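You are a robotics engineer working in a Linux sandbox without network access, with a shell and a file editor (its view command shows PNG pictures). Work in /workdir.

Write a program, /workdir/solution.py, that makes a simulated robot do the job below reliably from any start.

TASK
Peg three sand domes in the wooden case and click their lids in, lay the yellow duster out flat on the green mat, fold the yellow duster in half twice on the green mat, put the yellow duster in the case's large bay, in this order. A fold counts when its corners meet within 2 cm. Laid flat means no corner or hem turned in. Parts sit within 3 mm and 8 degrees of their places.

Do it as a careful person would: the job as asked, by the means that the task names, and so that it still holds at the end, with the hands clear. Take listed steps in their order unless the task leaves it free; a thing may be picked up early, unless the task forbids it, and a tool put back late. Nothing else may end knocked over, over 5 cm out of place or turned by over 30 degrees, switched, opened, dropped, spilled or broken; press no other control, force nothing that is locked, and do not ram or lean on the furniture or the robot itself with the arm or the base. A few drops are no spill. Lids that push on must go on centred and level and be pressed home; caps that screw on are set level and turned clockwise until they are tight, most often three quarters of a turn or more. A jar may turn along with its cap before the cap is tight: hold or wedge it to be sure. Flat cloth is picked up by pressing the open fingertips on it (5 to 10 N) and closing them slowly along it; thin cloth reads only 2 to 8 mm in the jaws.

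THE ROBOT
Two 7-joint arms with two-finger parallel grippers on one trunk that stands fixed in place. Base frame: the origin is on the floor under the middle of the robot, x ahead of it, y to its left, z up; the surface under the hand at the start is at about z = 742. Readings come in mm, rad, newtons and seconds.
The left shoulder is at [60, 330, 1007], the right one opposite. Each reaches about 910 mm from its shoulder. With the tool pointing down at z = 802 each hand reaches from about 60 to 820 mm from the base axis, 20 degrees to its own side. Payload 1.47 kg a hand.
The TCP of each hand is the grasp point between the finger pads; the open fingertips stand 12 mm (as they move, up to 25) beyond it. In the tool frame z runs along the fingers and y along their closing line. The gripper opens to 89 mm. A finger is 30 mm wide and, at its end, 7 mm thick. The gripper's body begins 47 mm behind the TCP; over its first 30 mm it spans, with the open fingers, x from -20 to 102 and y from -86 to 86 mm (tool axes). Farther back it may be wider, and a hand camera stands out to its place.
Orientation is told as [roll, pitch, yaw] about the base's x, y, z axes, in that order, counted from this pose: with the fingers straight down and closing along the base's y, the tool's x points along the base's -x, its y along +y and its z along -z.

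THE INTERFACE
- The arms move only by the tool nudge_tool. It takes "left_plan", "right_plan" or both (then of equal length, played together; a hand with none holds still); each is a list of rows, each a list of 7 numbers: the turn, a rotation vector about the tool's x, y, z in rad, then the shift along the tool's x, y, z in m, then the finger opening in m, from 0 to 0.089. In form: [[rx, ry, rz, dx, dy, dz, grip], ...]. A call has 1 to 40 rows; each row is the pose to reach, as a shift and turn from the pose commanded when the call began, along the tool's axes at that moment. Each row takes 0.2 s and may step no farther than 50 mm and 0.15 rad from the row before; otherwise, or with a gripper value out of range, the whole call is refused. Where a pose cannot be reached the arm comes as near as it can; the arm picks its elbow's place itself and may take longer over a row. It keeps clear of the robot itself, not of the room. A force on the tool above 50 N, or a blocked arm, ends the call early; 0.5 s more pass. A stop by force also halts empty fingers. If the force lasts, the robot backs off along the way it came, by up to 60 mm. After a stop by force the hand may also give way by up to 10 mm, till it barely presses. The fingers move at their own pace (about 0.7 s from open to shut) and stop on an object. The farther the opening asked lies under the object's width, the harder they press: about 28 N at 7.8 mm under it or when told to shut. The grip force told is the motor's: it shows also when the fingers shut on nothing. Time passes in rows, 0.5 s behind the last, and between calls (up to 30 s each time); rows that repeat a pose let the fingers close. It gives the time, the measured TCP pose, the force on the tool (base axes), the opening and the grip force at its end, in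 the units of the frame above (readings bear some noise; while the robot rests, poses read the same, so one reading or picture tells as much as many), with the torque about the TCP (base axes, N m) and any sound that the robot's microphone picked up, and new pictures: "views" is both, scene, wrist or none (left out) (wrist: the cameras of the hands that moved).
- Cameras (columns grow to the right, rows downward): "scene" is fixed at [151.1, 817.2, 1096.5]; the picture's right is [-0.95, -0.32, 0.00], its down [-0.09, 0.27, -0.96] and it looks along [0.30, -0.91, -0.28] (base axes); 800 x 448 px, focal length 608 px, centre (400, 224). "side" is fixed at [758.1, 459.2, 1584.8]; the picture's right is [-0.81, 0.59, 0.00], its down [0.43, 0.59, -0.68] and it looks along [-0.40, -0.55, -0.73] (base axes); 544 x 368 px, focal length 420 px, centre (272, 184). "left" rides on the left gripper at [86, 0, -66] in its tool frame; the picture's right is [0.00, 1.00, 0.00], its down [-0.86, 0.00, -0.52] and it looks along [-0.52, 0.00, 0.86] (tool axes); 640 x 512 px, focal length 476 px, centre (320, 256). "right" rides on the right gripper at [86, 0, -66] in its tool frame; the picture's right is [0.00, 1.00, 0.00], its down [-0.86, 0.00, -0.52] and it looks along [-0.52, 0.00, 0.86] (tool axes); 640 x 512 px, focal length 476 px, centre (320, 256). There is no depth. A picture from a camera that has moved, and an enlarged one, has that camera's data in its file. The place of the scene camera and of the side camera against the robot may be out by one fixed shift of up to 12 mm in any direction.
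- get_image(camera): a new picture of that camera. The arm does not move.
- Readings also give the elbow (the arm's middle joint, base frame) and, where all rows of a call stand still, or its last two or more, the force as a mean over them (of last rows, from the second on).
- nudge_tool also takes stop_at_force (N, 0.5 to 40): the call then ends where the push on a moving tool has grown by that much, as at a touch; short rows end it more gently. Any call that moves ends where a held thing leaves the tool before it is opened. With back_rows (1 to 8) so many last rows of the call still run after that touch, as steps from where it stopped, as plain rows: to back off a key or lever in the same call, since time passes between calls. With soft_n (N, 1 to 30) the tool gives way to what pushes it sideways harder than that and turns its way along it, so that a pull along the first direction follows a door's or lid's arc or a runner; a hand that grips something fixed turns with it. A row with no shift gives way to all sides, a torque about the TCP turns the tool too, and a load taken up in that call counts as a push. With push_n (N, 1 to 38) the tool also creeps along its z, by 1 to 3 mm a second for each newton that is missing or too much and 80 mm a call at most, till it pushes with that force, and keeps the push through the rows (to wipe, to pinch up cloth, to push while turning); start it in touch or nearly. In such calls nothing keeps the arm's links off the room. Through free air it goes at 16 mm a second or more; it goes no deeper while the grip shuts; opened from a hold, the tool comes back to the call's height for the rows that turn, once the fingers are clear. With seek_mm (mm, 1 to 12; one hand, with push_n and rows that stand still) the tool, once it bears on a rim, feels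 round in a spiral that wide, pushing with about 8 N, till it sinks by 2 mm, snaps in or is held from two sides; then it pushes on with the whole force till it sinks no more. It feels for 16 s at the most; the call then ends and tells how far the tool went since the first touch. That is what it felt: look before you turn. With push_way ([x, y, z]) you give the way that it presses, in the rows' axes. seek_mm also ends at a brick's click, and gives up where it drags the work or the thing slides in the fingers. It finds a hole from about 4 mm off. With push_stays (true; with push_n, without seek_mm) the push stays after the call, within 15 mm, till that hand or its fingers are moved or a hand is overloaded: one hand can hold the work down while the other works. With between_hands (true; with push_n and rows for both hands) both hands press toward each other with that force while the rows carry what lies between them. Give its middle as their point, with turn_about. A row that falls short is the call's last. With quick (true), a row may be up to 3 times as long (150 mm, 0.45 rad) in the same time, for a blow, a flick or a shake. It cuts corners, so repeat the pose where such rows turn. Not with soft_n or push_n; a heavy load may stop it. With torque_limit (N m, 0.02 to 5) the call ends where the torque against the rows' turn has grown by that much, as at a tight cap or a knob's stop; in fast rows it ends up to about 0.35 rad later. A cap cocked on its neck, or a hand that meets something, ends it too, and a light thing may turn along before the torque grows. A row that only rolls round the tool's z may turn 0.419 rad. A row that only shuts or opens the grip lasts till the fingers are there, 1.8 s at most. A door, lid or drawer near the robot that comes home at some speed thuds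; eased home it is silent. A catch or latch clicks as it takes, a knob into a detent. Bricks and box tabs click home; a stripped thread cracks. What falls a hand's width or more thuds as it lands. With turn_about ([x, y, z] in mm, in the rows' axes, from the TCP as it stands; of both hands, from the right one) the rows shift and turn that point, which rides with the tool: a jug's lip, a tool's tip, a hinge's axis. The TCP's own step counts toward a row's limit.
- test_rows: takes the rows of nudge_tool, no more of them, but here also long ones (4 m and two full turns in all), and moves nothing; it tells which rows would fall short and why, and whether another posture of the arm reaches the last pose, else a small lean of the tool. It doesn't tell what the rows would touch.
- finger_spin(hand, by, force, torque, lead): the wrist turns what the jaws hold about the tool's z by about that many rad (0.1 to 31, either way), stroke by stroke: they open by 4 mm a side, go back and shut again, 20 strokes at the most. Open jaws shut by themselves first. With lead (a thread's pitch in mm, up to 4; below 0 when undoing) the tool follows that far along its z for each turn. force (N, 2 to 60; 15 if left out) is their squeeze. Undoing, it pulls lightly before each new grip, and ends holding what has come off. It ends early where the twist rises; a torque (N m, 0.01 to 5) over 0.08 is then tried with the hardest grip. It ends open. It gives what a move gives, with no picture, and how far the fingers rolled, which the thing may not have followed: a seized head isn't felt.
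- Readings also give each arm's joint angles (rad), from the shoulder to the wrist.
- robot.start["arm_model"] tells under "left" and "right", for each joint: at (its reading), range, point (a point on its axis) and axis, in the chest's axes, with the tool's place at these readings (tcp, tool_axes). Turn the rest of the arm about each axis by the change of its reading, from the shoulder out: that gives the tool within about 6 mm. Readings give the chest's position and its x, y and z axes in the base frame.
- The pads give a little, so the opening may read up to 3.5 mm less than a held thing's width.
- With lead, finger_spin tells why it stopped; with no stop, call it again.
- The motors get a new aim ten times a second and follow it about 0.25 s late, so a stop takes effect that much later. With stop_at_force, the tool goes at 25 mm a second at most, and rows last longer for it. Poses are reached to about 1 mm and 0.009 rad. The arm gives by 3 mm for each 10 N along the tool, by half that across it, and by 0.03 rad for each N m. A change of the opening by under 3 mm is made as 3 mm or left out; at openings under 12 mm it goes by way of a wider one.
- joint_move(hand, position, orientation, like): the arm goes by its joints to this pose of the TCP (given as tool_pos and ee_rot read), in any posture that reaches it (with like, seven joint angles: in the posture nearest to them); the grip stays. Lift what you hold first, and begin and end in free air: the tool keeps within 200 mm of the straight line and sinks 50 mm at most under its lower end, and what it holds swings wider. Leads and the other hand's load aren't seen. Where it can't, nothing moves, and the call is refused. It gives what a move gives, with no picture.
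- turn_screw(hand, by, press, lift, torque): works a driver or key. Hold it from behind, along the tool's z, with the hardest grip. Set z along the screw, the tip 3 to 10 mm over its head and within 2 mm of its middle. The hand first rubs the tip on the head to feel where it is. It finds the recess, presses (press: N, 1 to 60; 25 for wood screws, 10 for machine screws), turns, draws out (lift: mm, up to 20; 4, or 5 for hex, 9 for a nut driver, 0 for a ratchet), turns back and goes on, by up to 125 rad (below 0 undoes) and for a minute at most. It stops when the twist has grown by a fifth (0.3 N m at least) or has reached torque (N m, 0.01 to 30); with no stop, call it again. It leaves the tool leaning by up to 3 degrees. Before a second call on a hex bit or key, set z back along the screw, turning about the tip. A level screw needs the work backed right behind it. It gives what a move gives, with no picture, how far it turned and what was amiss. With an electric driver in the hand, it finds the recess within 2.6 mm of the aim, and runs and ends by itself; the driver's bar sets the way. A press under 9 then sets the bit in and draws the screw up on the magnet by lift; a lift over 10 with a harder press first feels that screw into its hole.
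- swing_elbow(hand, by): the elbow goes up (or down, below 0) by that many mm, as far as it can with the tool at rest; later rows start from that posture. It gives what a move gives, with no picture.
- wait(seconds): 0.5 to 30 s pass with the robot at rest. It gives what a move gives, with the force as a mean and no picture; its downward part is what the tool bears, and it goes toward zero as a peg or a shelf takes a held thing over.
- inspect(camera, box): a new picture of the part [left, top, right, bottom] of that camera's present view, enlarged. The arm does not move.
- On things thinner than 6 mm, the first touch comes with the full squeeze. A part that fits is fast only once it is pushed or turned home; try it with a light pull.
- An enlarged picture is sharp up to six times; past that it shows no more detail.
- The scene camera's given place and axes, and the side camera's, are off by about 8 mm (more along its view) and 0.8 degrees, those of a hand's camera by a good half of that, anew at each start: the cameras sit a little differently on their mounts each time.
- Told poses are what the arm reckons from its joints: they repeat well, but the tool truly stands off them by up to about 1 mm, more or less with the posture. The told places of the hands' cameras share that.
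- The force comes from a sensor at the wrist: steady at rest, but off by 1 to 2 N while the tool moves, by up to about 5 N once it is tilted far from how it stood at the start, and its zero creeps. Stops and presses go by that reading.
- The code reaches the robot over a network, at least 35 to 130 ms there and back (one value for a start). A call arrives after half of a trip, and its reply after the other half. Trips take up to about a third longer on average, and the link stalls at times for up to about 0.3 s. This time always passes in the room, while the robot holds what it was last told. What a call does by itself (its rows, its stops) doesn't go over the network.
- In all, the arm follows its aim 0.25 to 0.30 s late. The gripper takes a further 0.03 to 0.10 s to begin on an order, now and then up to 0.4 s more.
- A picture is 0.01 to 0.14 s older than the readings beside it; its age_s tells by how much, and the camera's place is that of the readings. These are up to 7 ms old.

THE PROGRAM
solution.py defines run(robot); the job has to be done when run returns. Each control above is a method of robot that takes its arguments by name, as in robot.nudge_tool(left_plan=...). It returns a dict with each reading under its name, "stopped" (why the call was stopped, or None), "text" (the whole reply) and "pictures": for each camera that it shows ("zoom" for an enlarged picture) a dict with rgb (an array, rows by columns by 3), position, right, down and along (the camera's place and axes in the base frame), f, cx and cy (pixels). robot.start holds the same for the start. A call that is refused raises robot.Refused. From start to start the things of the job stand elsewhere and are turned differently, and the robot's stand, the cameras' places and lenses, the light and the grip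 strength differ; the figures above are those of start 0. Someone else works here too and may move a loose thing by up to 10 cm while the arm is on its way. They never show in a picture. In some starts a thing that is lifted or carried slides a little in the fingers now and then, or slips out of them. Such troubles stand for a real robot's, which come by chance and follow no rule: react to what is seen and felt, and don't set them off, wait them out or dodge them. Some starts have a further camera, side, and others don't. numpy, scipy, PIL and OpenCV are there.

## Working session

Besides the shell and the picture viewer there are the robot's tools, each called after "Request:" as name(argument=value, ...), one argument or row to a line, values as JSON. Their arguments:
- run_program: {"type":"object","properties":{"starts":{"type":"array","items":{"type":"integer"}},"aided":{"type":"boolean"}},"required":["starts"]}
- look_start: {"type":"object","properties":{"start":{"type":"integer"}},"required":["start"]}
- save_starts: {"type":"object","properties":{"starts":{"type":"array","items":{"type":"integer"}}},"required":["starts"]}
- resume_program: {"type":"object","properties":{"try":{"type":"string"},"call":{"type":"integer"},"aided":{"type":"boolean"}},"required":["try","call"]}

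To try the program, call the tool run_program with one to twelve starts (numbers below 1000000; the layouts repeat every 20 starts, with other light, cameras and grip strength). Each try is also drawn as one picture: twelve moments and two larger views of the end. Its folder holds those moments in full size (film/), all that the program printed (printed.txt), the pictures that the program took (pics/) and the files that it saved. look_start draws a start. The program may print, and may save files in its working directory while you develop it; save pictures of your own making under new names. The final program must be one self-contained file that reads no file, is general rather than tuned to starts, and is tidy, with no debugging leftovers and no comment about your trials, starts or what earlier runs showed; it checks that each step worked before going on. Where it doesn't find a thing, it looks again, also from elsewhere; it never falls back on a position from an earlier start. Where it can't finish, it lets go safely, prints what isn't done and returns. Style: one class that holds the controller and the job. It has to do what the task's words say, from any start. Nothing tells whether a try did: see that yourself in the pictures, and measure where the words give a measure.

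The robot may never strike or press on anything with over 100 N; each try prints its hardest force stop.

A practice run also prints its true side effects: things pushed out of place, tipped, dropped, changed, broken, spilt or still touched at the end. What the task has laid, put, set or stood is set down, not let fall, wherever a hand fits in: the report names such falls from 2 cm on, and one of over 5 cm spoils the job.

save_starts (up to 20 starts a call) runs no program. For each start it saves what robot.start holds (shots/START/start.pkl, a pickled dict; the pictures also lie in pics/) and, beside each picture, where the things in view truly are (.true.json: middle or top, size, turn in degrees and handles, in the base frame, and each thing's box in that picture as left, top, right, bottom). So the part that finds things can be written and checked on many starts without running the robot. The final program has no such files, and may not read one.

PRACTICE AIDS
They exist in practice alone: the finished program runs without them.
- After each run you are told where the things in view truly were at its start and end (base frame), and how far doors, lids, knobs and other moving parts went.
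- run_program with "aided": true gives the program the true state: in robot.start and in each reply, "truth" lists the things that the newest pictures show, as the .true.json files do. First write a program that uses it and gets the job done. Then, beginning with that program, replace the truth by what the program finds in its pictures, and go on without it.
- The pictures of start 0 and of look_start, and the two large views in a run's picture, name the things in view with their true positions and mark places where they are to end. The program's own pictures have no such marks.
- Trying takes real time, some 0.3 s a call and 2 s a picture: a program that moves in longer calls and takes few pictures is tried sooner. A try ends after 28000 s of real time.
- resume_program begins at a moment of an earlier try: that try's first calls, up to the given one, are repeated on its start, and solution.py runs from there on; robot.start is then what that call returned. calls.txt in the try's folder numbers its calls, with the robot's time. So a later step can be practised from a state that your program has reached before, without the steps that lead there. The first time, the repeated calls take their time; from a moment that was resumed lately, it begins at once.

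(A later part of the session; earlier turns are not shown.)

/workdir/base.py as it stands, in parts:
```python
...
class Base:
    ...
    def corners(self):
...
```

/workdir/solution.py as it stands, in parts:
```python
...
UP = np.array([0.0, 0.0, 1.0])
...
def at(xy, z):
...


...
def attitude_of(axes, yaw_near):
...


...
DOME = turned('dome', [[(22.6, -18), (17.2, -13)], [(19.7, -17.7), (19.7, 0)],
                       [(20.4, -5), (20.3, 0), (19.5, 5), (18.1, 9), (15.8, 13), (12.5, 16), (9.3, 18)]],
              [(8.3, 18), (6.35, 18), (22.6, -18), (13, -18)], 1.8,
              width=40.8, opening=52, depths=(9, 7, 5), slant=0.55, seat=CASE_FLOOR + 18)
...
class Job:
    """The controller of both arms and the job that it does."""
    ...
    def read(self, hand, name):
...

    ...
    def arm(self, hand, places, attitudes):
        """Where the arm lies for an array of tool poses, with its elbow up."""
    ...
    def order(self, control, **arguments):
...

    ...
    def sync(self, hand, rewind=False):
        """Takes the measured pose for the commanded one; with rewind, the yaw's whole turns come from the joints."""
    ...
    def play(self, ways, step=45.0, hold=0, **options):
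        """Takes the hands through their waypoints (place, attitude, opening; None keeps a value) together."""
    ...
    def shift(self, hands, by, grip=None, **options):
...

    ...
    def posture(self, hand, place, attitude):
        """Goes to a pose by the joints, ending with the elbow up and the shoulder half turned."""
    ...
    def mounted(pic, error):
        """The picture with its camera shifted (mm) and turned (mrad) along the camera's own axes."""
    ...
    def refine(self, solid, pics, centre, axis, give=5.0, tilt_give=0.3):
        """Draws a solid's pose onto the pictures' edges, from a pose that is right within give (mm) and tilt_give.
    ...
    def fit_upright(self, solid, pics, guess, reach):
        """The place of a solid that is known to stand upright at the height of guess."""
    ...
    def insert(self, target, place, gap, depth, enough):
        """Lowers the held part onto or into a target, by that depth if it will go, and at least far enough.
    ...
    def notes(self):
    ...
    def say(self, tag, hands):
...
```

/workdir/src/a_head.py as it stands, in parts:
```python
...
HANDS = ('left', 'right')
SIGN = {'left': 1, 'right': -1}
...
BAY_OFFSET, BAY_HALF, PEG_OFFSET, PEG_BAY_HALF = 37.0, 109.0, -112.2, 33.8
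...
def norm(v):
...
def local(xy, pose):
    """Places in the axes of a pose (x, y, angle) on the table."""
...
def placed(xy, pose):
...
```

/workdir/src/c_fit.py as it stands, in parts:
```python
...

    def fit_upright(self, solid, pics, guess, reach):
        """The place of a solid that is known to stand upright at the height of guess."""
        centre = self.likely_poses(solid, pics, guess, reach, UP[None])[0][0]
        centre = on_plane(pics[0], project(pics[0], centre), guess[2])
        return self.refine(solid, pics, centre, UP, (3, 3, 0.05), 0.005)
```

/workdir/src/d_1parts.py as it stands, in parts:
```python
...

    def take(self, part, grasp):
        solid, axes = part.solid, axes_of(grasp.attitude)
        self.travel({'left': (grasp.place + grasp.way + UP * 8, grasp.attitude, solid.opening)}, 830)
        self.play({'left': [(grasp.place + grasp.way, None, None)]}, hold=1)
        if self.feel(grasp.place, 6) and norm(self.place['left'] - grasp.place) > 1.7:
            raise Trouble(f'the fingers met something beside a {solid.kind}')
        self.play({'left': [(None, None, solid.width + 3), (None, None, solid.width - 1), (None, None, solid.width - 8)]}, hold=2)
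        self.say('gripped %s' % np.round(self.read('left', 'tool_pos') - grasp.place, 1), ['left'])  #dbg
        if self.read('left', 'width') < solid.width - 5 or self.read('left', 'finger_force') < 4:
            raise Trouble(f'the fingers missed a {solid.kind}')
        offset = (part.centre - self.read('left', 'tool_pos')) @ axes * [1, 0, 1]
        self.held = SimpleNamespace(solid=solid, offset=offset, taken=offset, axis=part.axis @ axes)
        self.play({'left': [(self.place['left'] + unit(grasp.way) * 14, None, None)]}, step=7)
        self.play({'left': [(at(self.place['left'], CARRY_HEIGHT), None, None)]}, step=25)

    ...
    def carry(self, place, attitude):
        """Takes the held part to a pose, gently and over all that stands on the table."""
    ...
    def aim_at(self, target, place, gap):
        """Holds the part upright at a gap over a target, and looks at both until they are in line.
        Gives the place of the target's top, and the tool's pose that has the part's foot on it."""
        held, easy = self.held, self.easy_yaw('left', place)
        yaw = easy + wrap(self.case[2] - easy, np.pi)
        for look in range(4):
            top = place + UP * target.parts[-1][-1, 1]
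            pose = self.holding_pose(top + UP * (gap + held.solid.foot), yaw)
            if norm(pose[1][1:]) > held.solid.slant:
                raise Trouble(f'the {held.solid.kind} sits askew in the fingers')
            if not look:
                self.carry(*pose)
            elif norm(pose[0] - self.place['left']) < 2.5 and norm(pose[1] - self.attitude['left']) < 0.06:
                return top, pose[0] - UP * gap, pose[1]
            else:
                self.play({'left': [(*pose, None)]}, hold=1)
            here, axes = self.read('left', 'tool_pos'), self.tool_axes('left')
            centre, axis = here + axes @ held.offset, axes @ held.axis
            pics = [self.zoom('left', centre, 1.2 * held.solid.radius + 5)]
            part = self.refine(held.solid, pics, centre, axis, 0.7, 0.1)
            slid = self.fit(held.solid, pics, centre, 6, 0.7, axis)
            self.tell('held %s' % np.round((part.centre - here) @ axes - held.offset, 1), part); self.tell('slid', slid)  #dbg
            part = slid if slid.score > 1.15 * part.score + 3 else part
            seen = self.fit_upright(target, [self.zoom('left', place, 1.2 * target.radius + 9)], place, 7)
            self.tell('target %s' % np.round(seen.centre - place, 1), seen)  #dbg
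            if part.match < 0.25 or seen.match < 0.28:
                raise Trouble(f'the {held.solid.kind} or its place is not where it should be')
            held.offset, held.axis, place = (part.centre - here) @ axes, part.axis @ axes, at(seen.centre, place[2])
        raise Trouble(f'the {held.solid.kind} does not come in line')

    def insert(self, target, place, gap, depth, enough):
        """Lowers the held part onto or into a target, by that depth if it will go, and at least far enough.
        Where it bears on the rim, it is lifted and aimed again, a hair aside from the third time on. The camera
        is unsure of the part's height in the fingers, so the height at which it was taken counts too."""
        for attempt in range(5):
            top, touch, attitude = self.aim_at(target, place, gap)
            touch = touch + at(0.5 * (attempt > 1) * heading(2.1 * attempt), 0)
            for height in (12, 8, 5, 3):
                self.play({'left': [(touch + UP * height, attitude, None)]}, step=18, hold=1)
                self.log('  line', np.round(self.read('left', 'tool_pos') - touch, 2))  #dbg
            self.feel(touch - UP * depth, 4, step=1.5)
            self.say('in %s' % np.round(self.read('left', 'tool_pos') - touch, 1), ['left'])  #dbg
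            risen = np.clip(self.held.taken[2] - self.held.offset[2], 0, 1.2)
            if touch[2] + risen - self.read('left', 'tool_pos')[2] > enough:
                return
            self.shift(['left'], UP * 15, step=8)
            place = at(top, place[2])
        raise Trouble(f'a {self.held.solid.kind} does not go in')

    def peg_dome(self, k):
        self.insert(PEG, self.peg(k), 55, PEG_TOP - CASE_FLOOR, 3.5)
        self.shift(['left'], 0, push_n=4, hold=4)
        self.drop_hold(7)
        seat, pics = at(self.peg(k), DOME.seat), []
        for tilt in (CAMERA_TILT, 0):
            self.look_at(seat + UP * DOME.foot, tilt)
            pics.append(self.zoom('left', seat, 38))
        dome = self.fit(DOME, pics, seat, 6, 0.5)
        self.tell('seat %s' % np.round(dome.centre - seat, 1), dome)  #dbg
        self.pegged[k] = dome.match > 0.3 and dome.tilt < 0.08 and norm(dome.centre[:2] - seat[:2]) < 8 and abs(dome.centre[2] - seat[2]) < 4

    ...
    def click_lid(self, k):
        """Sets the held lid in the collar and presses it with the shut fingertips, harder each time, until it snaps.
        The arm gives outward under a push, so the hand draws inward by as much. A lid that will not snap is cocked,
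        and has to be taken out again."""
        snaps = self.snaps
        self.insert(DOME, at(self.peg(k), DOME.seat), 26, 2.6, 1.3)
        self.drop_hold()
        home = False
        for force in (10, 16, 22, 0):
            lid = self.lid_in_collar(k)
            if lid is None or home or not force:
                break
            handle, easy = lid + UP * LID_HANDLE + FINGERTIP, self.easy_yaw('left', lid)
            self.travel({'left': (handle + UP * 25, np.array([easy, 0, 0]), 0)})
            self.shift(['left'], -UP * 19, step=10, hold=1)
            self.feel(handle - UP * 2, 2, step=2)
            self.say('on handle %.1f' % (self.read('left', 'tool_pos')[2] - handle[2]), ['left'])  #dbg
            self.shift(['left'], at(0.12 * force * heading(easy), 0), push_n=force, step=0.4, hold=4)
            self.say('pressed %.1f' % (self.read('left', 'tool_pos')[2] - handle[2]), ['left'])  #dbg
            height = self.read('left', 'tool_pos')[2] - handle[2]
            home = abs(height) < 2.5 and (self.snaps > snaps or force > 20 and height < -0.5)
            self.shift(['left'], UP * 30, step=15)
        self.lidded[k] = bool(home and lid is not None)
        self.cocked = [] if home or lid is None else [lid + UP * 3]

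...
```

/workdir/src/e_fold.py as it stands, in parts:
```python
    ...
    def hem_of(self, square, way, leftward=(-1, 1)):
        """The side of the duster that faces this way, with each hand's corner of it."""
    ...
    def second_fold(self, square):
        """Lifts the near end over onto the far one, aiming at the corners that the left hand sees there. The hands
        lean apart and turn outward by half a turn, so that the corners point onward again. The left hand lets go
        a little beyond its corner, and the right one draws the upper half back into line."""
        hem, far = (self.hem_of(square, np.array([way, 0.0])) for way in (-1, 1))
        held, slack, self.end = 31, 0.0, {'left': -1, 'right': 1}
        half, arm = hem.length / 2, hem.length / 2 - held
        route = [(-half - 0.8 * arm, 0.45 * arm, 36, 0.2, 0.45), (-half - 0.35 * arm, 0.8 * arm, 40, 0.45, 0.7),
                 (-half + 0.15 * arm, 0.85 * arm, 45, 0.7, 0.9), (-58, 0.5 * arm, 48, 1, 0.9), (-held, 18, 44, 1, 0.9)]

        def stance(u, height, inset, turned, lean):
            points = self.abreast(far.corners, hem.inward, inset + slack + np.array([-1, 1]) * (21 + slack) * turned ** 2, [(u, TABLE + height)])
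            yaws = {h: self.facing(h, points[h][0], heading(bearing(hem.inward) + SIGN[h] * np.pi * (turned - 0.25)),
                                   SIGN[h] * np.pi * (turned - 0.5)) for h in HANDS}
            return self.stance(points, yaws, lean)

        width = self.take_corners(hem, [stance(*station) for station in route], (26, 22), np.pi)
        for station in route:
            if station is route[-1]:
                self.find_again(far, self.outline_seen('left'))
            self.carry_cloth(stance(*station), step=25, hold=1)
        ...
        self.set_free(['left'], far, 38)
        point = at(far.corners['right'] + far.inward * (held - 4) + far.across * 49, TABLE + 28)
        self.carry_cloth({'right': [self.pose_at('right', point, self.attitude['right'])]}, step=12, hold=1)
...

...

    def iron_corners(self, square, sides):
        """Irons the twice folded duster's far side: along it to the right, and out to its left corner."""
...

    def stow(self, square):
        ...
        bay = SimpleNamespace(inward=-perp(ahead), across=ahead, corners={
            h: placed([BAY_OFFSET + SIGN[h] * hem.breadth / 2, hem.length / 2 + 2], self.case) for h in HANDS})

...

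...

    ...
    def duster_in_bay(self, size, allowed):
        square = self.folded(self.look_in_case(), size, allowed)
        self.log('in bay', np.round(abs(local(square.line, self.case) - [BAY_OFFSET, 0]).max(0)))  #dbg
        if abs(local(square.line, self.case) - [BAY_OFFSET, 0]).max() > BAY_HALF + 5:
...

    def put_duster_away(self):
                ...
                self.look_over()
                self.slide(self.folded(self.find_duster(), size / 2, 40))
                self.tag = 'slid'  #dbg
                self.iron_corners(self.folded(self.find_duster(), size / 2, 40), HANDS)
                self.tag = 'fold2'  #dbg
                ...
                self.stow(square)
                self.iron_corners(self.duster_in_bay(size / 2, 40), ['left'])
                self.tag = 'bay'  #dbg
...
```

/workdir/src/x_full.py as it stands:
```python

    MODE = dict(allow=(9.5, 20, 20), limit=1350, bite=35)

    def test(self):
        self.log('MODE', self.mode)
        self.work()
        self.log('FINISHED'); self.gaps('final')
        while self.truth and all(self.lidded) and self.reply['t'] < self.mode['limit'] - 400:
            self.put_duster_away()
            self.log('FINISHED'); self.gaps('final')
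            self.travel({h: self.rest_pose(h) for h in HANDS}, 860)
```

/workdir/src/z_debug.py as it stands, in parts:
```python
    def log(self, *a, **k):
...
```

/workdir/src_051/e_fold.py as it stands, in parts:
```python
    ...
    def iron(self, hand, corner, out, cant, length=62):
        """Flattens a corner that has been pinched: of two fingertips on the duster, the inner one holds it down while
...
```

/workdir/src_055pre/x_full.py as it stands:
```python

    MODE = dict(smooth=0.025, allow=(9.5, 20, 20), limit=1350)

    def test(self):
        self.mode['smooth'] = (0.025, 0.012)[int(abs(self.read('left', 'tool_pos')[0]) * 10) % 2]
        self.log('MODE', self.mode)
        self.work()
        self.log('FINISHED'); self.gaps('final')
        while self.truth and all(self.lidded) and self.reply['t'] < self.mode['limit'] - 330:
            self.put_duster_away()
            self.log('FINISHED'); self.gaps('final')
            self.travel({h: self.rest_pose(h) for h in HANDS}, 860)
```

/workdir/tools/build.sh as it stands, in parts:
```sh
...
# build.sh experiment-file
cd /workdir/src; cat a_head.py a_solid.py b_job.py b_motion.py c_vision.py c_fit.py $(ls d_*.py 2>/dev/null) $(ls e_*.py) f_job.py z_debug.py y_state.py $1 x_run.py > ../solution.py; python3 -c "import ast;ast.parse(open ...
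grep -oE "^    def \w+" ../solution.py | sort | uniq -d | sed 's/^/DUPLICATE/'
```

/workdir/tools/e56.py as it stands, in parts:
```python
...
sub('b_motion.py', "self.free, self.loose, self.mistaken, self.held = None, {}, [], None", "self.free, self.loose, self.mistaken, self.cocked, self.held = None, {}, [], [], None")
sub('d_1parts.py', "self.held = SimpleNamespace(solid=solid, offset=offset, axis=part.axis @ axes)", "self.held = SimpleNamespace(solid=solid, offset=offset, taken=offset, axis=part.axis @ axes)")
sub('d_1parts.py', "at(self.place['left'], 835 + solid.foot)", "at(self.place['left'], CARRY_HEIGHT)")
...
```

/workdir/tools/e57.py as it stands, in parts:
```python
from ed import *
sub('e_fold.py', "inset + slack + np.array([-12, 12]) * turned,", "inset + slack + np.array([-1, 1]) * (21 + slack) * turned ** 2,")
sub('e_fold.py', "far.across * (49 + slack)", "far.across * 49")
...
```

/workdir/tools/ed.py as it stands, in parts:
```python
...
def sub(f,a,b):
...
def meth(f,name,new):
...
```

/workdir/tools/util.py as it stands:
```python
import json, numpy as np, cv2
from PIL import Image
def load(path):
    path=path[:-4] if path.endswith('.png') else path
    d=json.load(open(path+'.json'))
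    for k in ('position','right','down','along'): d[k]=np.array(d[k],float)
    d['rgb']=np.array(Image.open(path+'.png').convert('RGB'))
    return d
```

```bash
cd /workdir; cat > tools/posture_err.py <<'E'
import sys,glob,re,json,numpy as np
num=lambda s:np.array([float(v) for v in re.findall(r'-?\d+\.?\d*(?:e[+-]\d+)?',s)])
for d in sorted(sum((glob.glob('runs/'+g) for g in sys.argv[1:]),[])):
    T=[json.loads(l) for l in open(d+'/track.txt')]
    out=[];first=False
    for l in open(d+'/log.txt'):
        w=l.split(); m=re.findall(r'\[([^\]]*)\]',l)
        if len(w)<3: continue
        if w[1]=='gripped': first=True; tg=float(w[0]); jg=min(T,key=lambda r:abs(r['t']-tg))['left_joint angles']; gz=num(m[1])[2]
        if w[1]=='held': h=num(m[1])-0; hd=num(m[0])
        if w[1]=='slid' and w[2]=='lid' and first:
            s=num(m[0]); dz=s[2]-(h[2]+hd[2]); first=False
            j=min(T,key=lambda r:abs(r['t']-float(w[0])))['left_joint angles']
            out.append('\n  %s up %.1f gz %.0f jg %s j %s'%(w[0],dz,gz,np.round(jg[:5],1),np.round(j[:5],1)))
        if w[1]=='target' and ' dome ' in l: mt=re.search(r'match (\S+)',l).group(1)
        if w[1]=='in' and w[2][0]=='[' and 'w14' in l or w[1]=='in' and 'w13' in l: out.append(' | m%s in %.1f z %.1f'%(mt,num(m[0])[2],num(m[1])[2]))
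    print(d[-8:],''.join(out))
E
python3 tools/posture_err.py '054*' | cut -c1-200
```

```text
start140 
  182.2 up 0.4 gz 770 jg [-0.  -0.5  0.3  3.1  0.3] j [0.1 0.1 0.9 2.4 0. ] | m0.72 in -2.6 z 809.2
  225.5 up -2.2 gz 778 jg [-0.  -0.3  0.6  3.   0.3] j [-0.1 -0.3  1.   2.6  0.3] | m0.70 in -2.4 z 809.6
  268.7 up 0.4 gz 777 jg [ 0.6  0.2 -0.3  2.5  0.1] j [ 0.8 -0.3 -0.1  2.8 -0. ] | m0.71 in -1.8 z 809.4
start142 
  208.5 up -0.4 gz 770 jg [-0.5 -0.1  0.2  2.9  0.1] j [ 0.3 -0.3  0.5  2.7  0.2] | m0.67 in -1.9 z 810.0
  363.0 up 0.0 gz 778 jg [-1.  -0.   0.9  2.7  0.1] j [-0.3 -0.7  1.1  2.8  0.8] | m0.66 in -2.1 z 809.8
  450.5 up -0.1 gz 770 jg [ 0.4  0.5 -0.5  2.   0.4] j [ 0.7 -0.6 -0.3  3.  -0.2] | m0.67 in -2.3 z 809.8
start144 
  193.1 up -0.1 gz 770 jg [ 0.2 -0.4  0.6  3.1  0.4] j [-0.7 -0.2  1.7  2.4  0.3] | m0.70 in -2.3 z 809.8
  235.5 up 0.3 gz 778 jg [ 0.2 -0.1  0.1  2.8  0. ] j [ 0.4 -0.2  0.5  2.6  0.1] | m0.70 in -2.2 z 809.5
  279.9 up 0.3 gz 778 jg [-0.  -0.3  0.5  2.9  0.3] j [ 0.  -0.5  0.8  2.8  0.5] | m0.71 in -1.8 z 809.7
start146 
  220.5 up 0.9 gz 778 jg [ 0.6 -0.1  0.   2.9  0. ] j [ 0.7  0.2  0.2  2.2 -0.1] | m0.68 in -1.4 z 809.8
  289.4 up 1.2 gz 778 jg [ 0.7  0.3 -0.3  2.3  0.1] j [ 0.9  0.1 -0.   2.4  0. ] | m0.66 in 0.3 z 810.8 | m0.68 in -0.4 z 810.0 | m0.67 in 0.4 z 810.7 | m0.68 in 1.1 z 811.4 | m0.67 in -0.1 z 810.2
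  369.6 up 1.5 gz 770 jg [ 0.7  0.5 -0.4  2.   0.4] j [ 1.2  0.  -0.3  2.4  0. ] | m0.65 in -0.2 z 809.9 | m0.67 in -0.1 z 809.9 | m0.66 in 1.5 z 811.5 | m0.67 in 0.4 z 810.5 | m0.67 in -0.2 z 809.9
  452.8 up 0.7 gz 770 jg [ 0.1 -0.1 -0.   2.8 -0. ] j [ 0.4  0.1  0.5  2.4 -0.1] | m0.69 in -1.4 z 809.9
  498.2 up 0.9 gz 778 jg [ 0.3  0.   0.3  2.7 -0. ] j [ 0.3 -0.1  0.5  2.6  0.1] | m0.68 in 1.1 z 812.5 | m0.65 in -1.0 z 810.1 | m0.66 in 1.3 z 812.3 | m0.65 in -0.9 z 809.9 | m0.67 in 1.3 z 812.3
  577.4 up 1.0 gz 770 jg [ 0.  -0.1  0.1  2.8  0. ] j [ 0.3 -0.1  0.5  2.6  0.1] | m0.67 in -1.1 z 809.8 | m0.66 in -0.8 z 810.0 | m0.65 in 1.3 z 812.3 | m0.67 in -1.1 z 809.8 | m0.66 in -1.1 z 809.9
  655.1 up 1.2 gz 770 jg [ 0.4  0.5 -0.1  2.   0.1] j [ 0.7 -0.1  0.   2.5  0. ] | m0.67 in -0.9 z 809.9 | m0.67 in -0.9 z 809.9 | m0.67 in 1.2 z 812.0 | m0.66 in -0.6 z 810.0 | m0.65 in 1.7 z 812.1
  735.3 up 0.9 gz 770 jg [ 0.3 -0.1 -0.2  2.8 -0. ] j [ 0.5 -0.1  0.3  2.6  0. ] | m0.67 in -1.1 z 809.8 | m0.67 in 0.5 z 811.4 | m0.68 in 1.3 z 812.3 | m0.67 in 0.8 z 811.8 | m0.66 in -0.2 z 810.6
  813.4 up 1.7 gz 770 jg [ 0.6  0.5 -0.3  2.   0.2] j [ 0.9 -0.1 -0.2  2.6 -0. ] | m0.67 in 0.1 z 810.0 | m0.67 in -0.2 z 809.8 | m0.67 in 1.2 z 811.4 | m0.67 in -0.2 z 810.0 | m0.67 in 0.1 z 810.0
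  894.3 up 1.1 gz 770 jg [ 0.1 -0.1  0.   2.8  0. ] j [ 0.3 -0.1  0.5  2.6  0.1] | m0.67 in 1.7 z 812.2 | m0.67 in -0.6 z 810.1 | m0.64 in 1.5 z 812.0 | m0.66 in 1.2 z 811.8 | m0.66 in 0.1 z 810.8
  971.3 up 1.5 gz 770 jg [ 0.5  0.5 -0.2  2.   0.1] j [ 0.8 -0.1  0.   2.6  0. ] | m0.67 in 0.5 z 810.7 | m0.66 in 0.9 z 811.2 | m0.67 in 0.4 z 810.9 | m0.67 in -0.7 z 809.8 | m0.66 in -0.7 z 809.7
  1052.3 up 1.1 gz 770 jg [ 0.4 -0.1 -0.3  2.8 -0. ] j [ 0.6 -0.1  0.2  2.6  0. ] | m0.66 in -0.5 z 809.9 | m0.68 in -0.2 z 809.8 | m0.68 in 1.6 z 812.1 | m0.66 in 1.0 z 811.6 | m0.67 in 0.2 z 810.9
  1130.6 up 1.3 gz 770 jg [ 0.7  0.5 -0.4  2.   0.3] j [ 1.  -0.1 -0.3  2.6 -0. ] | m0.68 in -0.3 z 809.7 | m0.65 in 0.0 z 810.2 | m0.68 in 1.3 z 811.6 | m0.66 in 0.3 z 810.2 | m0.66 in 1.6 z 811.5
  1212.0 up 0.8 gz 770 jg [ 0.1 -0.1 -0.   2.8  0. ] j [ 0.3 -0.1  0.5  2.6  0.1] | m0.66 in 0.6 z 811.3 | m0.66 in -0.7 z 809.9 | m0.67 in 1.7 z 812.3 | m0.66 in -0.4 z 809.8 | m0.67 in -0.6 z 809.9
start148 
  181.4 up 1.2 gz 778 jg [ 0.   0.  -0.3  2.7  0. ] j [ 0.4 -0.   0.3  2.5  0. ] | m0.70 in 1.3 z 812.0 | m0.71 in -2.0 z 808.6
  235.8 up 0.4 gz 778 jg [-0.1 -0.1  0.   2.8  0. ] j [ 0.1 -0.1  0.4  2.6  0.1] | m0.70 in -2.0 z 808.9
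  280.2 up 0.9 gz 778 jg [ 0.5  0.1 -0.5  2.6  0.1] j [ 0.7 -0.2 -0.3  2.7 -0.1] | m0.69 in -1.9 z 808.8
start151 
  202.5 up -0.1 gz 770 jg [-0.2  0.4  0.2  2.2 -0.1] j [ 0.1  0.   0.4  2.4 -0. ] | m0.74 in -2.3 z 809.4
  328.7 up -0.1 gz 770 jg [-0.   0.8 -0.4  1.5  0.4] j [ 0.5 -0.  -0.2  2.5 -0. ] | m0.74 in -2.8 z 809.3
  380.3 up 0.2 gz 778 jg [-0.1  0.3 -0.   2.3  0. ] j [ 0.  -0.1  0.1  2.6  0. ] | m0.72 in -2.6 z 809.7
start153 
  172.1 up -1.7 gz 770 jg [ 0.2  0.1 -0.1  2.6  0. ] j [ 0.5  0.2  0.3  2.2 -0.1] | m0.69 in -2.7 z 810.9
  217.0 up 0.2 gz 770 jg [ 0.7  0.6 -0.5  1.8  0.4] j [ 1.1  0.1 -0.4  2.4  0.1] | m0.67 in -2.5 z 809.8
  386.3 up -0.3 gz 770 jg [ 0.3  0.6 -0.2  1.9  0.1] j [ 0.6 -0.1 -0.   2.5  0. ] | m0.69 in -2.0 z 810.2
start154 
  192.5 up -0.6 gz 778 jg [-0.3 -0.2  0.2  2.9  0.1] j [ 0.  -0.3  0.6  2.7  0.3] | m0.71 in -2.7 z 809.6
  241.1 up -0.6 gz 778 jg [ 0.3  0.1 -0.4  2.6  0.1] j [ 0.5 -0.4 -0.1  2.8 -0.1] | m0.71 in -2.7 z 810.0
  291.7 up 0.3 gz 778 jg [-0.1 -0.1  0.   2.8 -0. ] j [ 0.1 -0.5  0.2  2.9  0.1] | m0.71 in -1.8 z 809.7
start155 
  201.2 up -0.2 gz 770 jg [ 0.1  0.3 -0.1  2.3  0.1] j [ 0.3  0.   0.2  2.4 -0. ] | m0.68 in -2.6 z 809.8
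  248.3 up -0.4 gz 778 jg [-0.6  0.1  0.5  2.6 -0.1] j [-0.3 -0.1  0.7  2.5  0.1] | m0.69 in -2.3 z 809.8
  291.9 up 0.0 gz 778 jg [ 0.1  0.2 -0.3  2.5  0.1] j [ 0.3 -0.1 -0.2  2.6 -0. ] | m0.67 in -1.8 z 809.8
start156 
  278.9 up 0.0 gz 770 jg [ 0.1  0.6 -0.1  1.8  0.1] j [ 0.5 -0.   0.2  2.5  0. ] | m0.66 in -2.2 z 809.6
  327.0 up 0.1 gz 770 jg [-0.2 -0.2  0.3  2.9  0.2] j [-0.1 -0.2  0.6  2.6  0.2] | m0.67 in -1.8 z 809.7
  370.4 up 0.1 gz 779 jg [ 0.8  0.5 -0.7  2.1  0.5] j [ 1.1 -0.3 -0.8  2.7 -0.3] | m0.67 in -2.7 z 809.8
start158 
start159 
  255.8 up -0.2 gz 770 jg [ 0.6  0.4 -0.4  2.2  0.3] j [ 1.1  0.  -0.1  2.4  0. ] | m0.69 in -2.0 z 810.0
  302.9 up 0.1 gz 778 jg [-0.1 -0.2  0.4  2.9  0.2] j [ 0.1 -0.2  0.8  2.6  0.3] | m0.72 in -2.5 z 809.5
  345.8 up 0.0 gz 778 jg [ 0.1 -0.1  0.1  2.8  0. ] j [ 0.3 -0.4  0.5  2.8  0.3] | m0.70 in -2.1 z 809.7
```

```bash
cd /workdir; cat > tools/freez.py <<'E'
import sys,glob,re,json,ast; sys.path.insert(0,'/workdir'); sys.path.insert(0,'/workdir/tools')
import solution as S, numpy as np
from util import load
J=S.Job.__new__(S.Job)
num=lambda s:np.array([float(v) for v in re.findall(r'-?\d+\.?\d*(?:e[+-]\d+)?',s)])
for d in sorted(glob.glob('runs/054_start*')):
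    log=open(d+'/log.txt').read(); cal=np.array(ast.literal_eval(re.search(r'CAL (\[.*?\])',log).group(1))[:6])
    ns=sorted(int(re.search(r'(\d+)_zoom',f).group(1)) for f in glob.glob(d+'/pics/*_zoom.png'))
    pairs=[n+1 for n in ns if n+1 in ns]; k=-1; out=[]; n=0
    for l in log.split('\n'):
        w=l.split(); m=re.findall(r'\[([^\]]*)\]',l)
        if len(w)<3: continue
        if w[1]=='target': k+=1; tgt=num(m[1]); kind=' dome ' in l
        if w[1]=='in' and w[2][0]=='[' and kind and n<5:
            n+=1
            p=load(f'{d}/pics/{pairs[k]}_zoom'); p['cx']-=.5; p['cy']-=.5; p['f']=float(p['f']); p=J.mounted(p,cal)
            f=J.fit_upright(S.DOME,[p],tgt,7); g=J.refine(S.DOME,[p],f.centre,S.UP,(3,3,3),0.005)
            out.append('dz %.1f dx %.1f in %.1f z %.1f'%(g.centre[2]-766,g.centre[0]-f.centre[0],num(m[0])[2],num(m[1])[2]))
    print(d[-3:],' | '.join(out))
E
timeout 200 python3 tools/freez.py; for d in runs/054_start* runs/056*; do grep -h "in bay" $d/log.txt | tr '\n' ' '; done; echo; grep -n "swing_elbow" -r src* exp*.py base.py | head -3
```

```text
140 dz 0.1 dx 0.1 in -2.6 z 809.2 | dz 0.2 dx 0.1 in -2.4 z 809.6 | dz 0.1 dx 0.0 in -1.8 z 809.4
142 dz -0.6 dx -0.4 in -1.9 z 810.0 | dz -0.4 dx -0.2 in -2.1 z 809.8 | dz -0.4 dx -0.2 in -2.3 z 809.8
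144 dz -0.2 dx -0.1 in -2.3 z 809.8 | dz -0.0 dx -0.0 in -2.2 z 809.5 | dz -0.0 dx -0.0 in -1.8 z 809.7
146 dz 0.6 dx 0.4 in -1.4 z 809.8 | dz 0.9 dx 0.5 in 0.3 z 810.8 | dz 0.7 dx 0.4 in -0.4 z 810.0 | dz 0.7 dx 0.4 in 0.4 z 810.7 | dz 0.8 dx 0.4 in 1.1 z 811.4
148 dz 0.2 dx 0.1 in 1.3 z 812.0 | dz 0.3 dx 0.2 in -2.0 z 808.6 | dz 0.4 dx 0.2 in -2.0 z 808.9 | dz 0.5 dx 0.3 in -1.9 z 808.8
151 dz 0.2 dx 0.1 in -2.3 z 809.4 | dz 0.5 dx 0.2 in -2.8 z 809.3 | dz 0.3 dx 0.1 in -2.6 z 809.7
153 dz -0.7 dx -0.1 in -2.7 z 810.9 | dz -0.1 dx -0.0 in -2.5 z 809.8 | dz 0.0 dx -0.0 in -2.0 z 810.2
154 dz -0.5 dx -0.2 in -2.7 z 809.6 | dz -0.7 dx -0.4 in -2.7 z 810.0 | dz -0.5 dx -0.3 in -1.8 z 809.7
155 dz -0.5 dx -0.3 in -2.6 z 809.8 | dz -0.5 dx -0.3 in -2.3 z 809.8 | dz -0.4 dx -0.2 in -1.8 z 809.8
156 dz -0.6 dx -0.3 in -2.2 z 809.6 | dz -0.3 dx -0.1 in -1.8 z 809.7 | dz 0.0 dx 0.0 in -2.7 z 809.8
158 
159 dz -0.4 dx -0.2 in -2.0 z 810.0 | dz -0.2 dx -0.1 in -2.5 z 809.5 | dz -0.4 dx -0.2 in -2.1 z 809.7
 816.1 in bay [105. 100.]  829.1 in bay [106.  99.]  955.0 in bay [86. 95.]  969.5 in bay [85. 95.]  759.2 in bay [88. 93.]  772.3 in bay [88. 94.]  866.3 in bay [91. 88.]  880.6 in bay [96. 89.] 1024.8 in bay [90. 82.] 1037.2 in bay [91. 83.]  643.5 in bay [92. 96.] 1222.1 in bay [86. 86.] 1234.2 in bay [87. 91.]  832.0 in bay [99. 97.]  844.3 in bay [100.  99.]  385.9 in bay [110. 102.]  399.6 in bay [108. 100.] 
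exp4.py:28:        b.last=robot.swing_elbow(hand=h,by=100); b.sync(h); rec('swing')
```

```bash
cd /workdir; cp -r src src_058; cat > tools/e58.py <<'E'
from ed import *
sub('c_fit.py','''        """The place of a solid that is known to stand upright at the height of guess."""''','''        """The place of a solid that is known to stand upright at the height of guess, give or take leeway."""''')
sub('c_fit.py','def fit_upright(self, solid, pics, guess, reach):','def fit_upright(self, solid, pics, guess, reach, leeway=0.05):')
sub('c_fit.py','(3, 3, 0.05), 0.005','(3, 3, leeway), 0.005')
sub('d_1parts.py',"1.2 * target.radius + 9)], place, 7)","1.2 * target.radius + 9)], place, 7, 2 if target is DOME else 0.05)")
sub('d_1parts.py',"part.axis @ axes, at(seen.centre, place[2])","part.axis @ axes, seen.centre")
sub('d_1parts.py',"self.held.offset[2], 0, 1.2)","self.held.offset[2], 0, 0.6)")
sub('d_1parts.py',"26, 2.6, 1.3)","26, 2.8, 1.1)")
sub('d_1parts.py',"""                self.carry(*pose)
""","""                self.carry(*pose)
                self.raise_elbow()
""")
sub('d_1parts.py',"""solid.opening)}, 830)
        self.play({'left': [(grasp.place + grasp.way, None, None)]}, hold=1)
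""","""solid.opening)}, 830)
        self.raise_elbow()
        self.play({'left': [(grasp.place + grasp.way, grasp.attitude, None)]}, hold=1)
""")
sub('d_1parts.py',"""    def take(self, part, grasp):
""",'''    def raise_elbow(self):
        """Brings the left elbow to its highest, where the arm reckons its hand's place most truly."""
        top = self.arm('left', self.place['left'][None], self.attitude['left'][None]).elbow[0, 2]
        if top - self.read('left', 'elbow')[2] > 20:
            self.log('raise elbow', np.round(top), self.read('left', 'elbow'), self.read('left', 'joint angles'))  #dbg
            with suppress(Trouble):
                self.order(self.robot.swing_elbow, hand='left', by=float(top - self.read('left', 'elbow')[2]))
            self.log('   raised', self.read('left', 'elbow'), self.read('left', 'joint angles'), np.round(self.read('left', 'tool_pos') - self.place['left'], 1), self.notes())  #dbg
            self.sync('left')

    def take(self, part, grasp):
''')
E
cd tools; python3 e58.py; cd ..
cat > src/x_swing.py <<'E'

    MODE = dict(limit=60)

    def test(self):
        for place in ([574., 174, 900], [328., -70, 900]):
            place = np.array(place)
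            self.posture('left', place, np.array([-3.14, 0, 0]))
            self.log('top', self.read('left', 'elbow'), self.read('left', 'joint angles'), self.arm('left', place[None], np.array([[-3.14, 0, 0]])).elbow)
            self.order(self.robot.swing_elbow, hand='left', by=-80.0); self.sync('left')
            self.raise_elbow()
            self.shift(['left'], UP * 5, hold=1); self.say('after', ['left'])
            self.order(self.robot.swing_elbow, hand='left', by=50.0); self.log(self.read('left', 'elbow'), self.notes())
E
tools/build.sh x_swing.py; python3 - <<'E'
import json,glob,numpy as np,sys
sys.path.insert(0,'/workdir')
import solution as S
J=S.Job.__new__(S.Job); J.shoulder={'left':np.array([60,330,1007.])}
from scipy.spatial.transform import Rotation as R
for d in sorted(glob.glob('runs/054_start*'))[:6]+['runs/058_start146']:
    T=[json.loads(l) for l in open(d+'/track.txt')]; out=[]
    for l in open(d+'/log.txt'):
        if ' gripped ' in l or ' in [' in l and len(out)<14:
            r=min(T,key=lambda r:abs(r['t']-float(l.split()[0])))
            att=S.attitude_of(R.from_euler('xyz',r['left_ee_rot']).as_matrix()@S.DOWN,-3)
            out.append(int(J.arm('left',np.array([r['left_tool_pos']]),att[None]).elbow[0,2]-r['left_elbow'][2]))
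    print(d[-3:],out[:16])
E
```

```text
140 [0, 4, 0, 0, 1, 1, 2, 2, 2, 3, 0, 0]
142 [0, 4, 3, 0, 0, 1, 7, 0, 1, 1, 0, 0, 49, 14, 7]
144 [0, 7, 0, 0, 0, 0, 4, 10, 0, 0, 2, 9]
146 [5, 13, 0, 1, 0, 0, 0, 0, 0, 0, 1, 1, 0, 0, 7, 0]
148 [15, 80, 0, 0, 47, 19, 0, 0, 0, 0, 0, 0, 0]
151 [0, 0, 1, 0, 0, 84, 99, 95, 0, 0, 0, 66, 7, 0, 0]
146 [0, 20, 9, 8, 9, 8, 7, 18, 7, 7, 6, 6, 5, 78, 65, 61]
```

Request:
run_program(
  starts=[146],
  aided=true,
)

```text
start 146: the program ran to its end; ended at 18 s after 10 calls; force stops 0; side effects: none; picture: runs/059_start146/film.png
truly, at the start (base frame, mm): collared sand dome middle [291.0, 217.0, 765.0], turned -77.0 degrees; collared sand dome middle [404.0, 271.0, 765.0], turned -145.0 degrees; collared sand dome middle [472.0, 227.0, 768.0], turned -88.0 degrees; cast lid middle [310.0, 173.0, 756.0], turned 99.0 degrees; cast lid middle [364.0, 158.0, 756.0], turned 11.0 degrees; cast lid middle [473.0, 169.0, 756.0], turned -38.0 degrees; yellow duster middle [587.0, -358.0, 763.0], its own corners [[587.0, -390.0, 743.0], [489.0, -436.0, 747.0], [576.0, -362.0, 795.0], [721.0, -345.0, 743.0]], 26% lying open; green mat top [642.0, -40.0, 742.0], turned -90.0 degrees; case's large bay top [477.0, 0.0, 748.0], turned -90.0 degrees; wooden case middle [440.0, 0.0, 754.0], turned -90.0 degrees; dome board middle [404.0, 201.0, 746.0], turned -88.0 degrees
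truly, at the end (base frame, mm): collared sand dome middle [291.0, 217.0, 765.0], turned -77.0 degrees; collared sand dome middle [404.0, 271.0, 765.0], turned -145.0 degrees; collared sand dome middle [472.0, 227.0, 768.0], turned -88.0 degrees; cast lid middle [310.0, 173.0, 756.0], turned 99.0 degrees; cast lid middle [364.0, 158.0, 756.0], turned 11.0 degrees; cast lid middle [473.0, 169.0, 756.0], turned -38.0 degrees; yellow duster middle [587.0, -358.0, 763.0], its own corners [[587.0, -390.0, 743.0], [489.0, -436.0, 747.0], [576.0, -362.0, 795.0], [721.0, -345.0, 743.0]], 26% lying open; green mat top [642.0, -40.0, 742.0], turned -90.0 degrees; case's large bay top [477.0, 0.0, 748.0], turned -90.0 degrees; wooden case middle [440.0, 0.0, 754.0], turned -90.0 degrees; dome board middle [404.0, 201.0, 746.0], turned -88.0 degrees
real 25
```

```bash
cd /workdir; d=$(ls -d runs/* | tail -1); cut -c1-250 $d/log.txt
```

```text
   3.9 top [ 188.   290.8 1272.9] [ 0.302  0.29  -0.009  1.869  0.003  0.986  0.291] [[ 187.65345256  291.1817641  1273.24053479]]
   6.0 raise elbow 1273.0 [ 254.   451.9 1196. ] [-0.787  0.838  1.4    1.815 -0.869  1.279  0.857]
   7.7    raised [ 198.9  328.  1270.1] [-0.169  0.325  0.515  1.871 -0.188  0.993  0.428] [-0.3 -0.6 -0.1] []
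   8.8 after l [573.7, 174.1, 905.3] o[-3.14, 0.0, 0.0] F[-0.2, 0.2, -0.1] w88.7 ff0.0
   9.7 [ 197.1  327.9 1271.1] ['left hand out of reach, approached as far as the arm can: row 1']
  12.0 top [ 104.9  256.9 1292.1] [ 1.068  0.115 -0.089  2.105  0.009  0.923  0.976] [[ 107.6702089   258.76822186 1292.21946851]]
  14.3 raise elbow 1292.0 [ -34.   142.1 1218.1] [ 2.285  0.763 -1.539  2.046  0.827  1.213  0.393]
  15.8    raised [  64.1  227.9 1287. ] [ 1.998  0.227 -1.065  2.101  0.243  0.942  0.801] [ 0.2  0.5 -0.8] []
  16.8 after l [328.0, -70.4, 905.3] o[-3.14, 0.0, 0.0] F[0.1, 0.1, -0.1] w88.7 ff0.1
  17.8 [  65.2  230.9 1288.1] ['left hand out of reach, approached as far as the arm can: row 1']
```

```bash
cd /workdir; cat > tools/e59.py <<'E'
from ed import *
sub('e_fold.py',"far.inward * (held - 4) + far.across * 49","far.inward * (held + 2) + far.across * 53")
meth('e_fold.py','iron_corners','''
    def iron_corners(self, square):
        """Irons the twice folded duster's far side: along it to the right, and out to its left corner."""
        hem = self.hem_of(square, np.array([1.0, 0]))
        self.iron(hem.corners['right'] + hem.inward * 22, -hem.across, 0.06, 76)
        self.iron(hem.corners['left'], hem.across - hem.inward, 0.07, 62)

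    def iron_in_bay(self, square):
        """Irons out the ridge that the left hand has left at the open corner."""
        hem = self.hem_of(square, np.array([1.0, 0]))
        self.iron(hem.corners['left'] - hem.across * 24, -hem.inward, 0.07, 62)
''')
sub('e_fold.py',"size / 2, 40), HANDS)","size / 2, 40))")
sub('e_fold.py',"self.iron_corners(self.duster_in_bay(size / 2, 40), ['left'])","self.iron_in_bay(self.duster_in_bay(size / 2, 40))")
sub('e_fold.py',"placed([BAY_OFFSET + SIGN[h] * hem.breadth / 2, hem.length / 2 + 2], self.case)","placed([BAY_OFFSET + 8 + SIGN[h] * hem.breadth / 2, hem.length / 2 - 4], self.case)")
sub('e_fold.py',"np.round(abs(local(square.line, self.case) - [BAY_OFFSET, 0]).max(0)))","np.round((local(square.line, self.case) - [BAY_OFFSET, 0]).min(0)), np.round((local(square.line, self.case) - [BAY_OFFSET, 0]).max(0)))")
sub('d_1parts.py',"self.pegged[k] = dome.match > 0.3 and dome.tilt < 0.08 and norm(dome.centre[:2] - seat[:2]) < 8 and abs(dome.centre[2] - seat[2]) < 4",
 "self.pegged[k] = dome.match > 0.3 and dome.tilt < 0.08 and norm(dome.centre[:2] - seat[:2]) < 8 and abs(dome.centre[2] - seat[2]) < 4.5")
E
cd tools; python3 e59.py; cd ..; tools/build.sh x_full.py; cat src/x_full.py | head -3; timeout 500 python3 tools/mockall.py 0 6 11 14 2>&1 | tail -8 | cut -c1-200
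```

```text
    MODE = dict(allow=(9.5, 20, 20), limit=1350, bite=35)

DO smooth
iron right [ 394. -314.] [-0.71 -0.71] 0.025 cost 0.05
DO smooth
   MISFIT right 15 [723. -59. 770.] [-1.57 -0.02  0.05] span [640.] bend [1.21] roll [-1.22] wall [0.] {'push_n': 4}
iron right [ 535. -144.] [ 0. -1.] 0.06 cost 0.01
iron right [557.  23.] [0.71 0.71] 0.07 cost 0.02
iron left [555. 258.] [1. 0.] 0.07 cost 0.02
None cpu 15 margin 160 t 339
```

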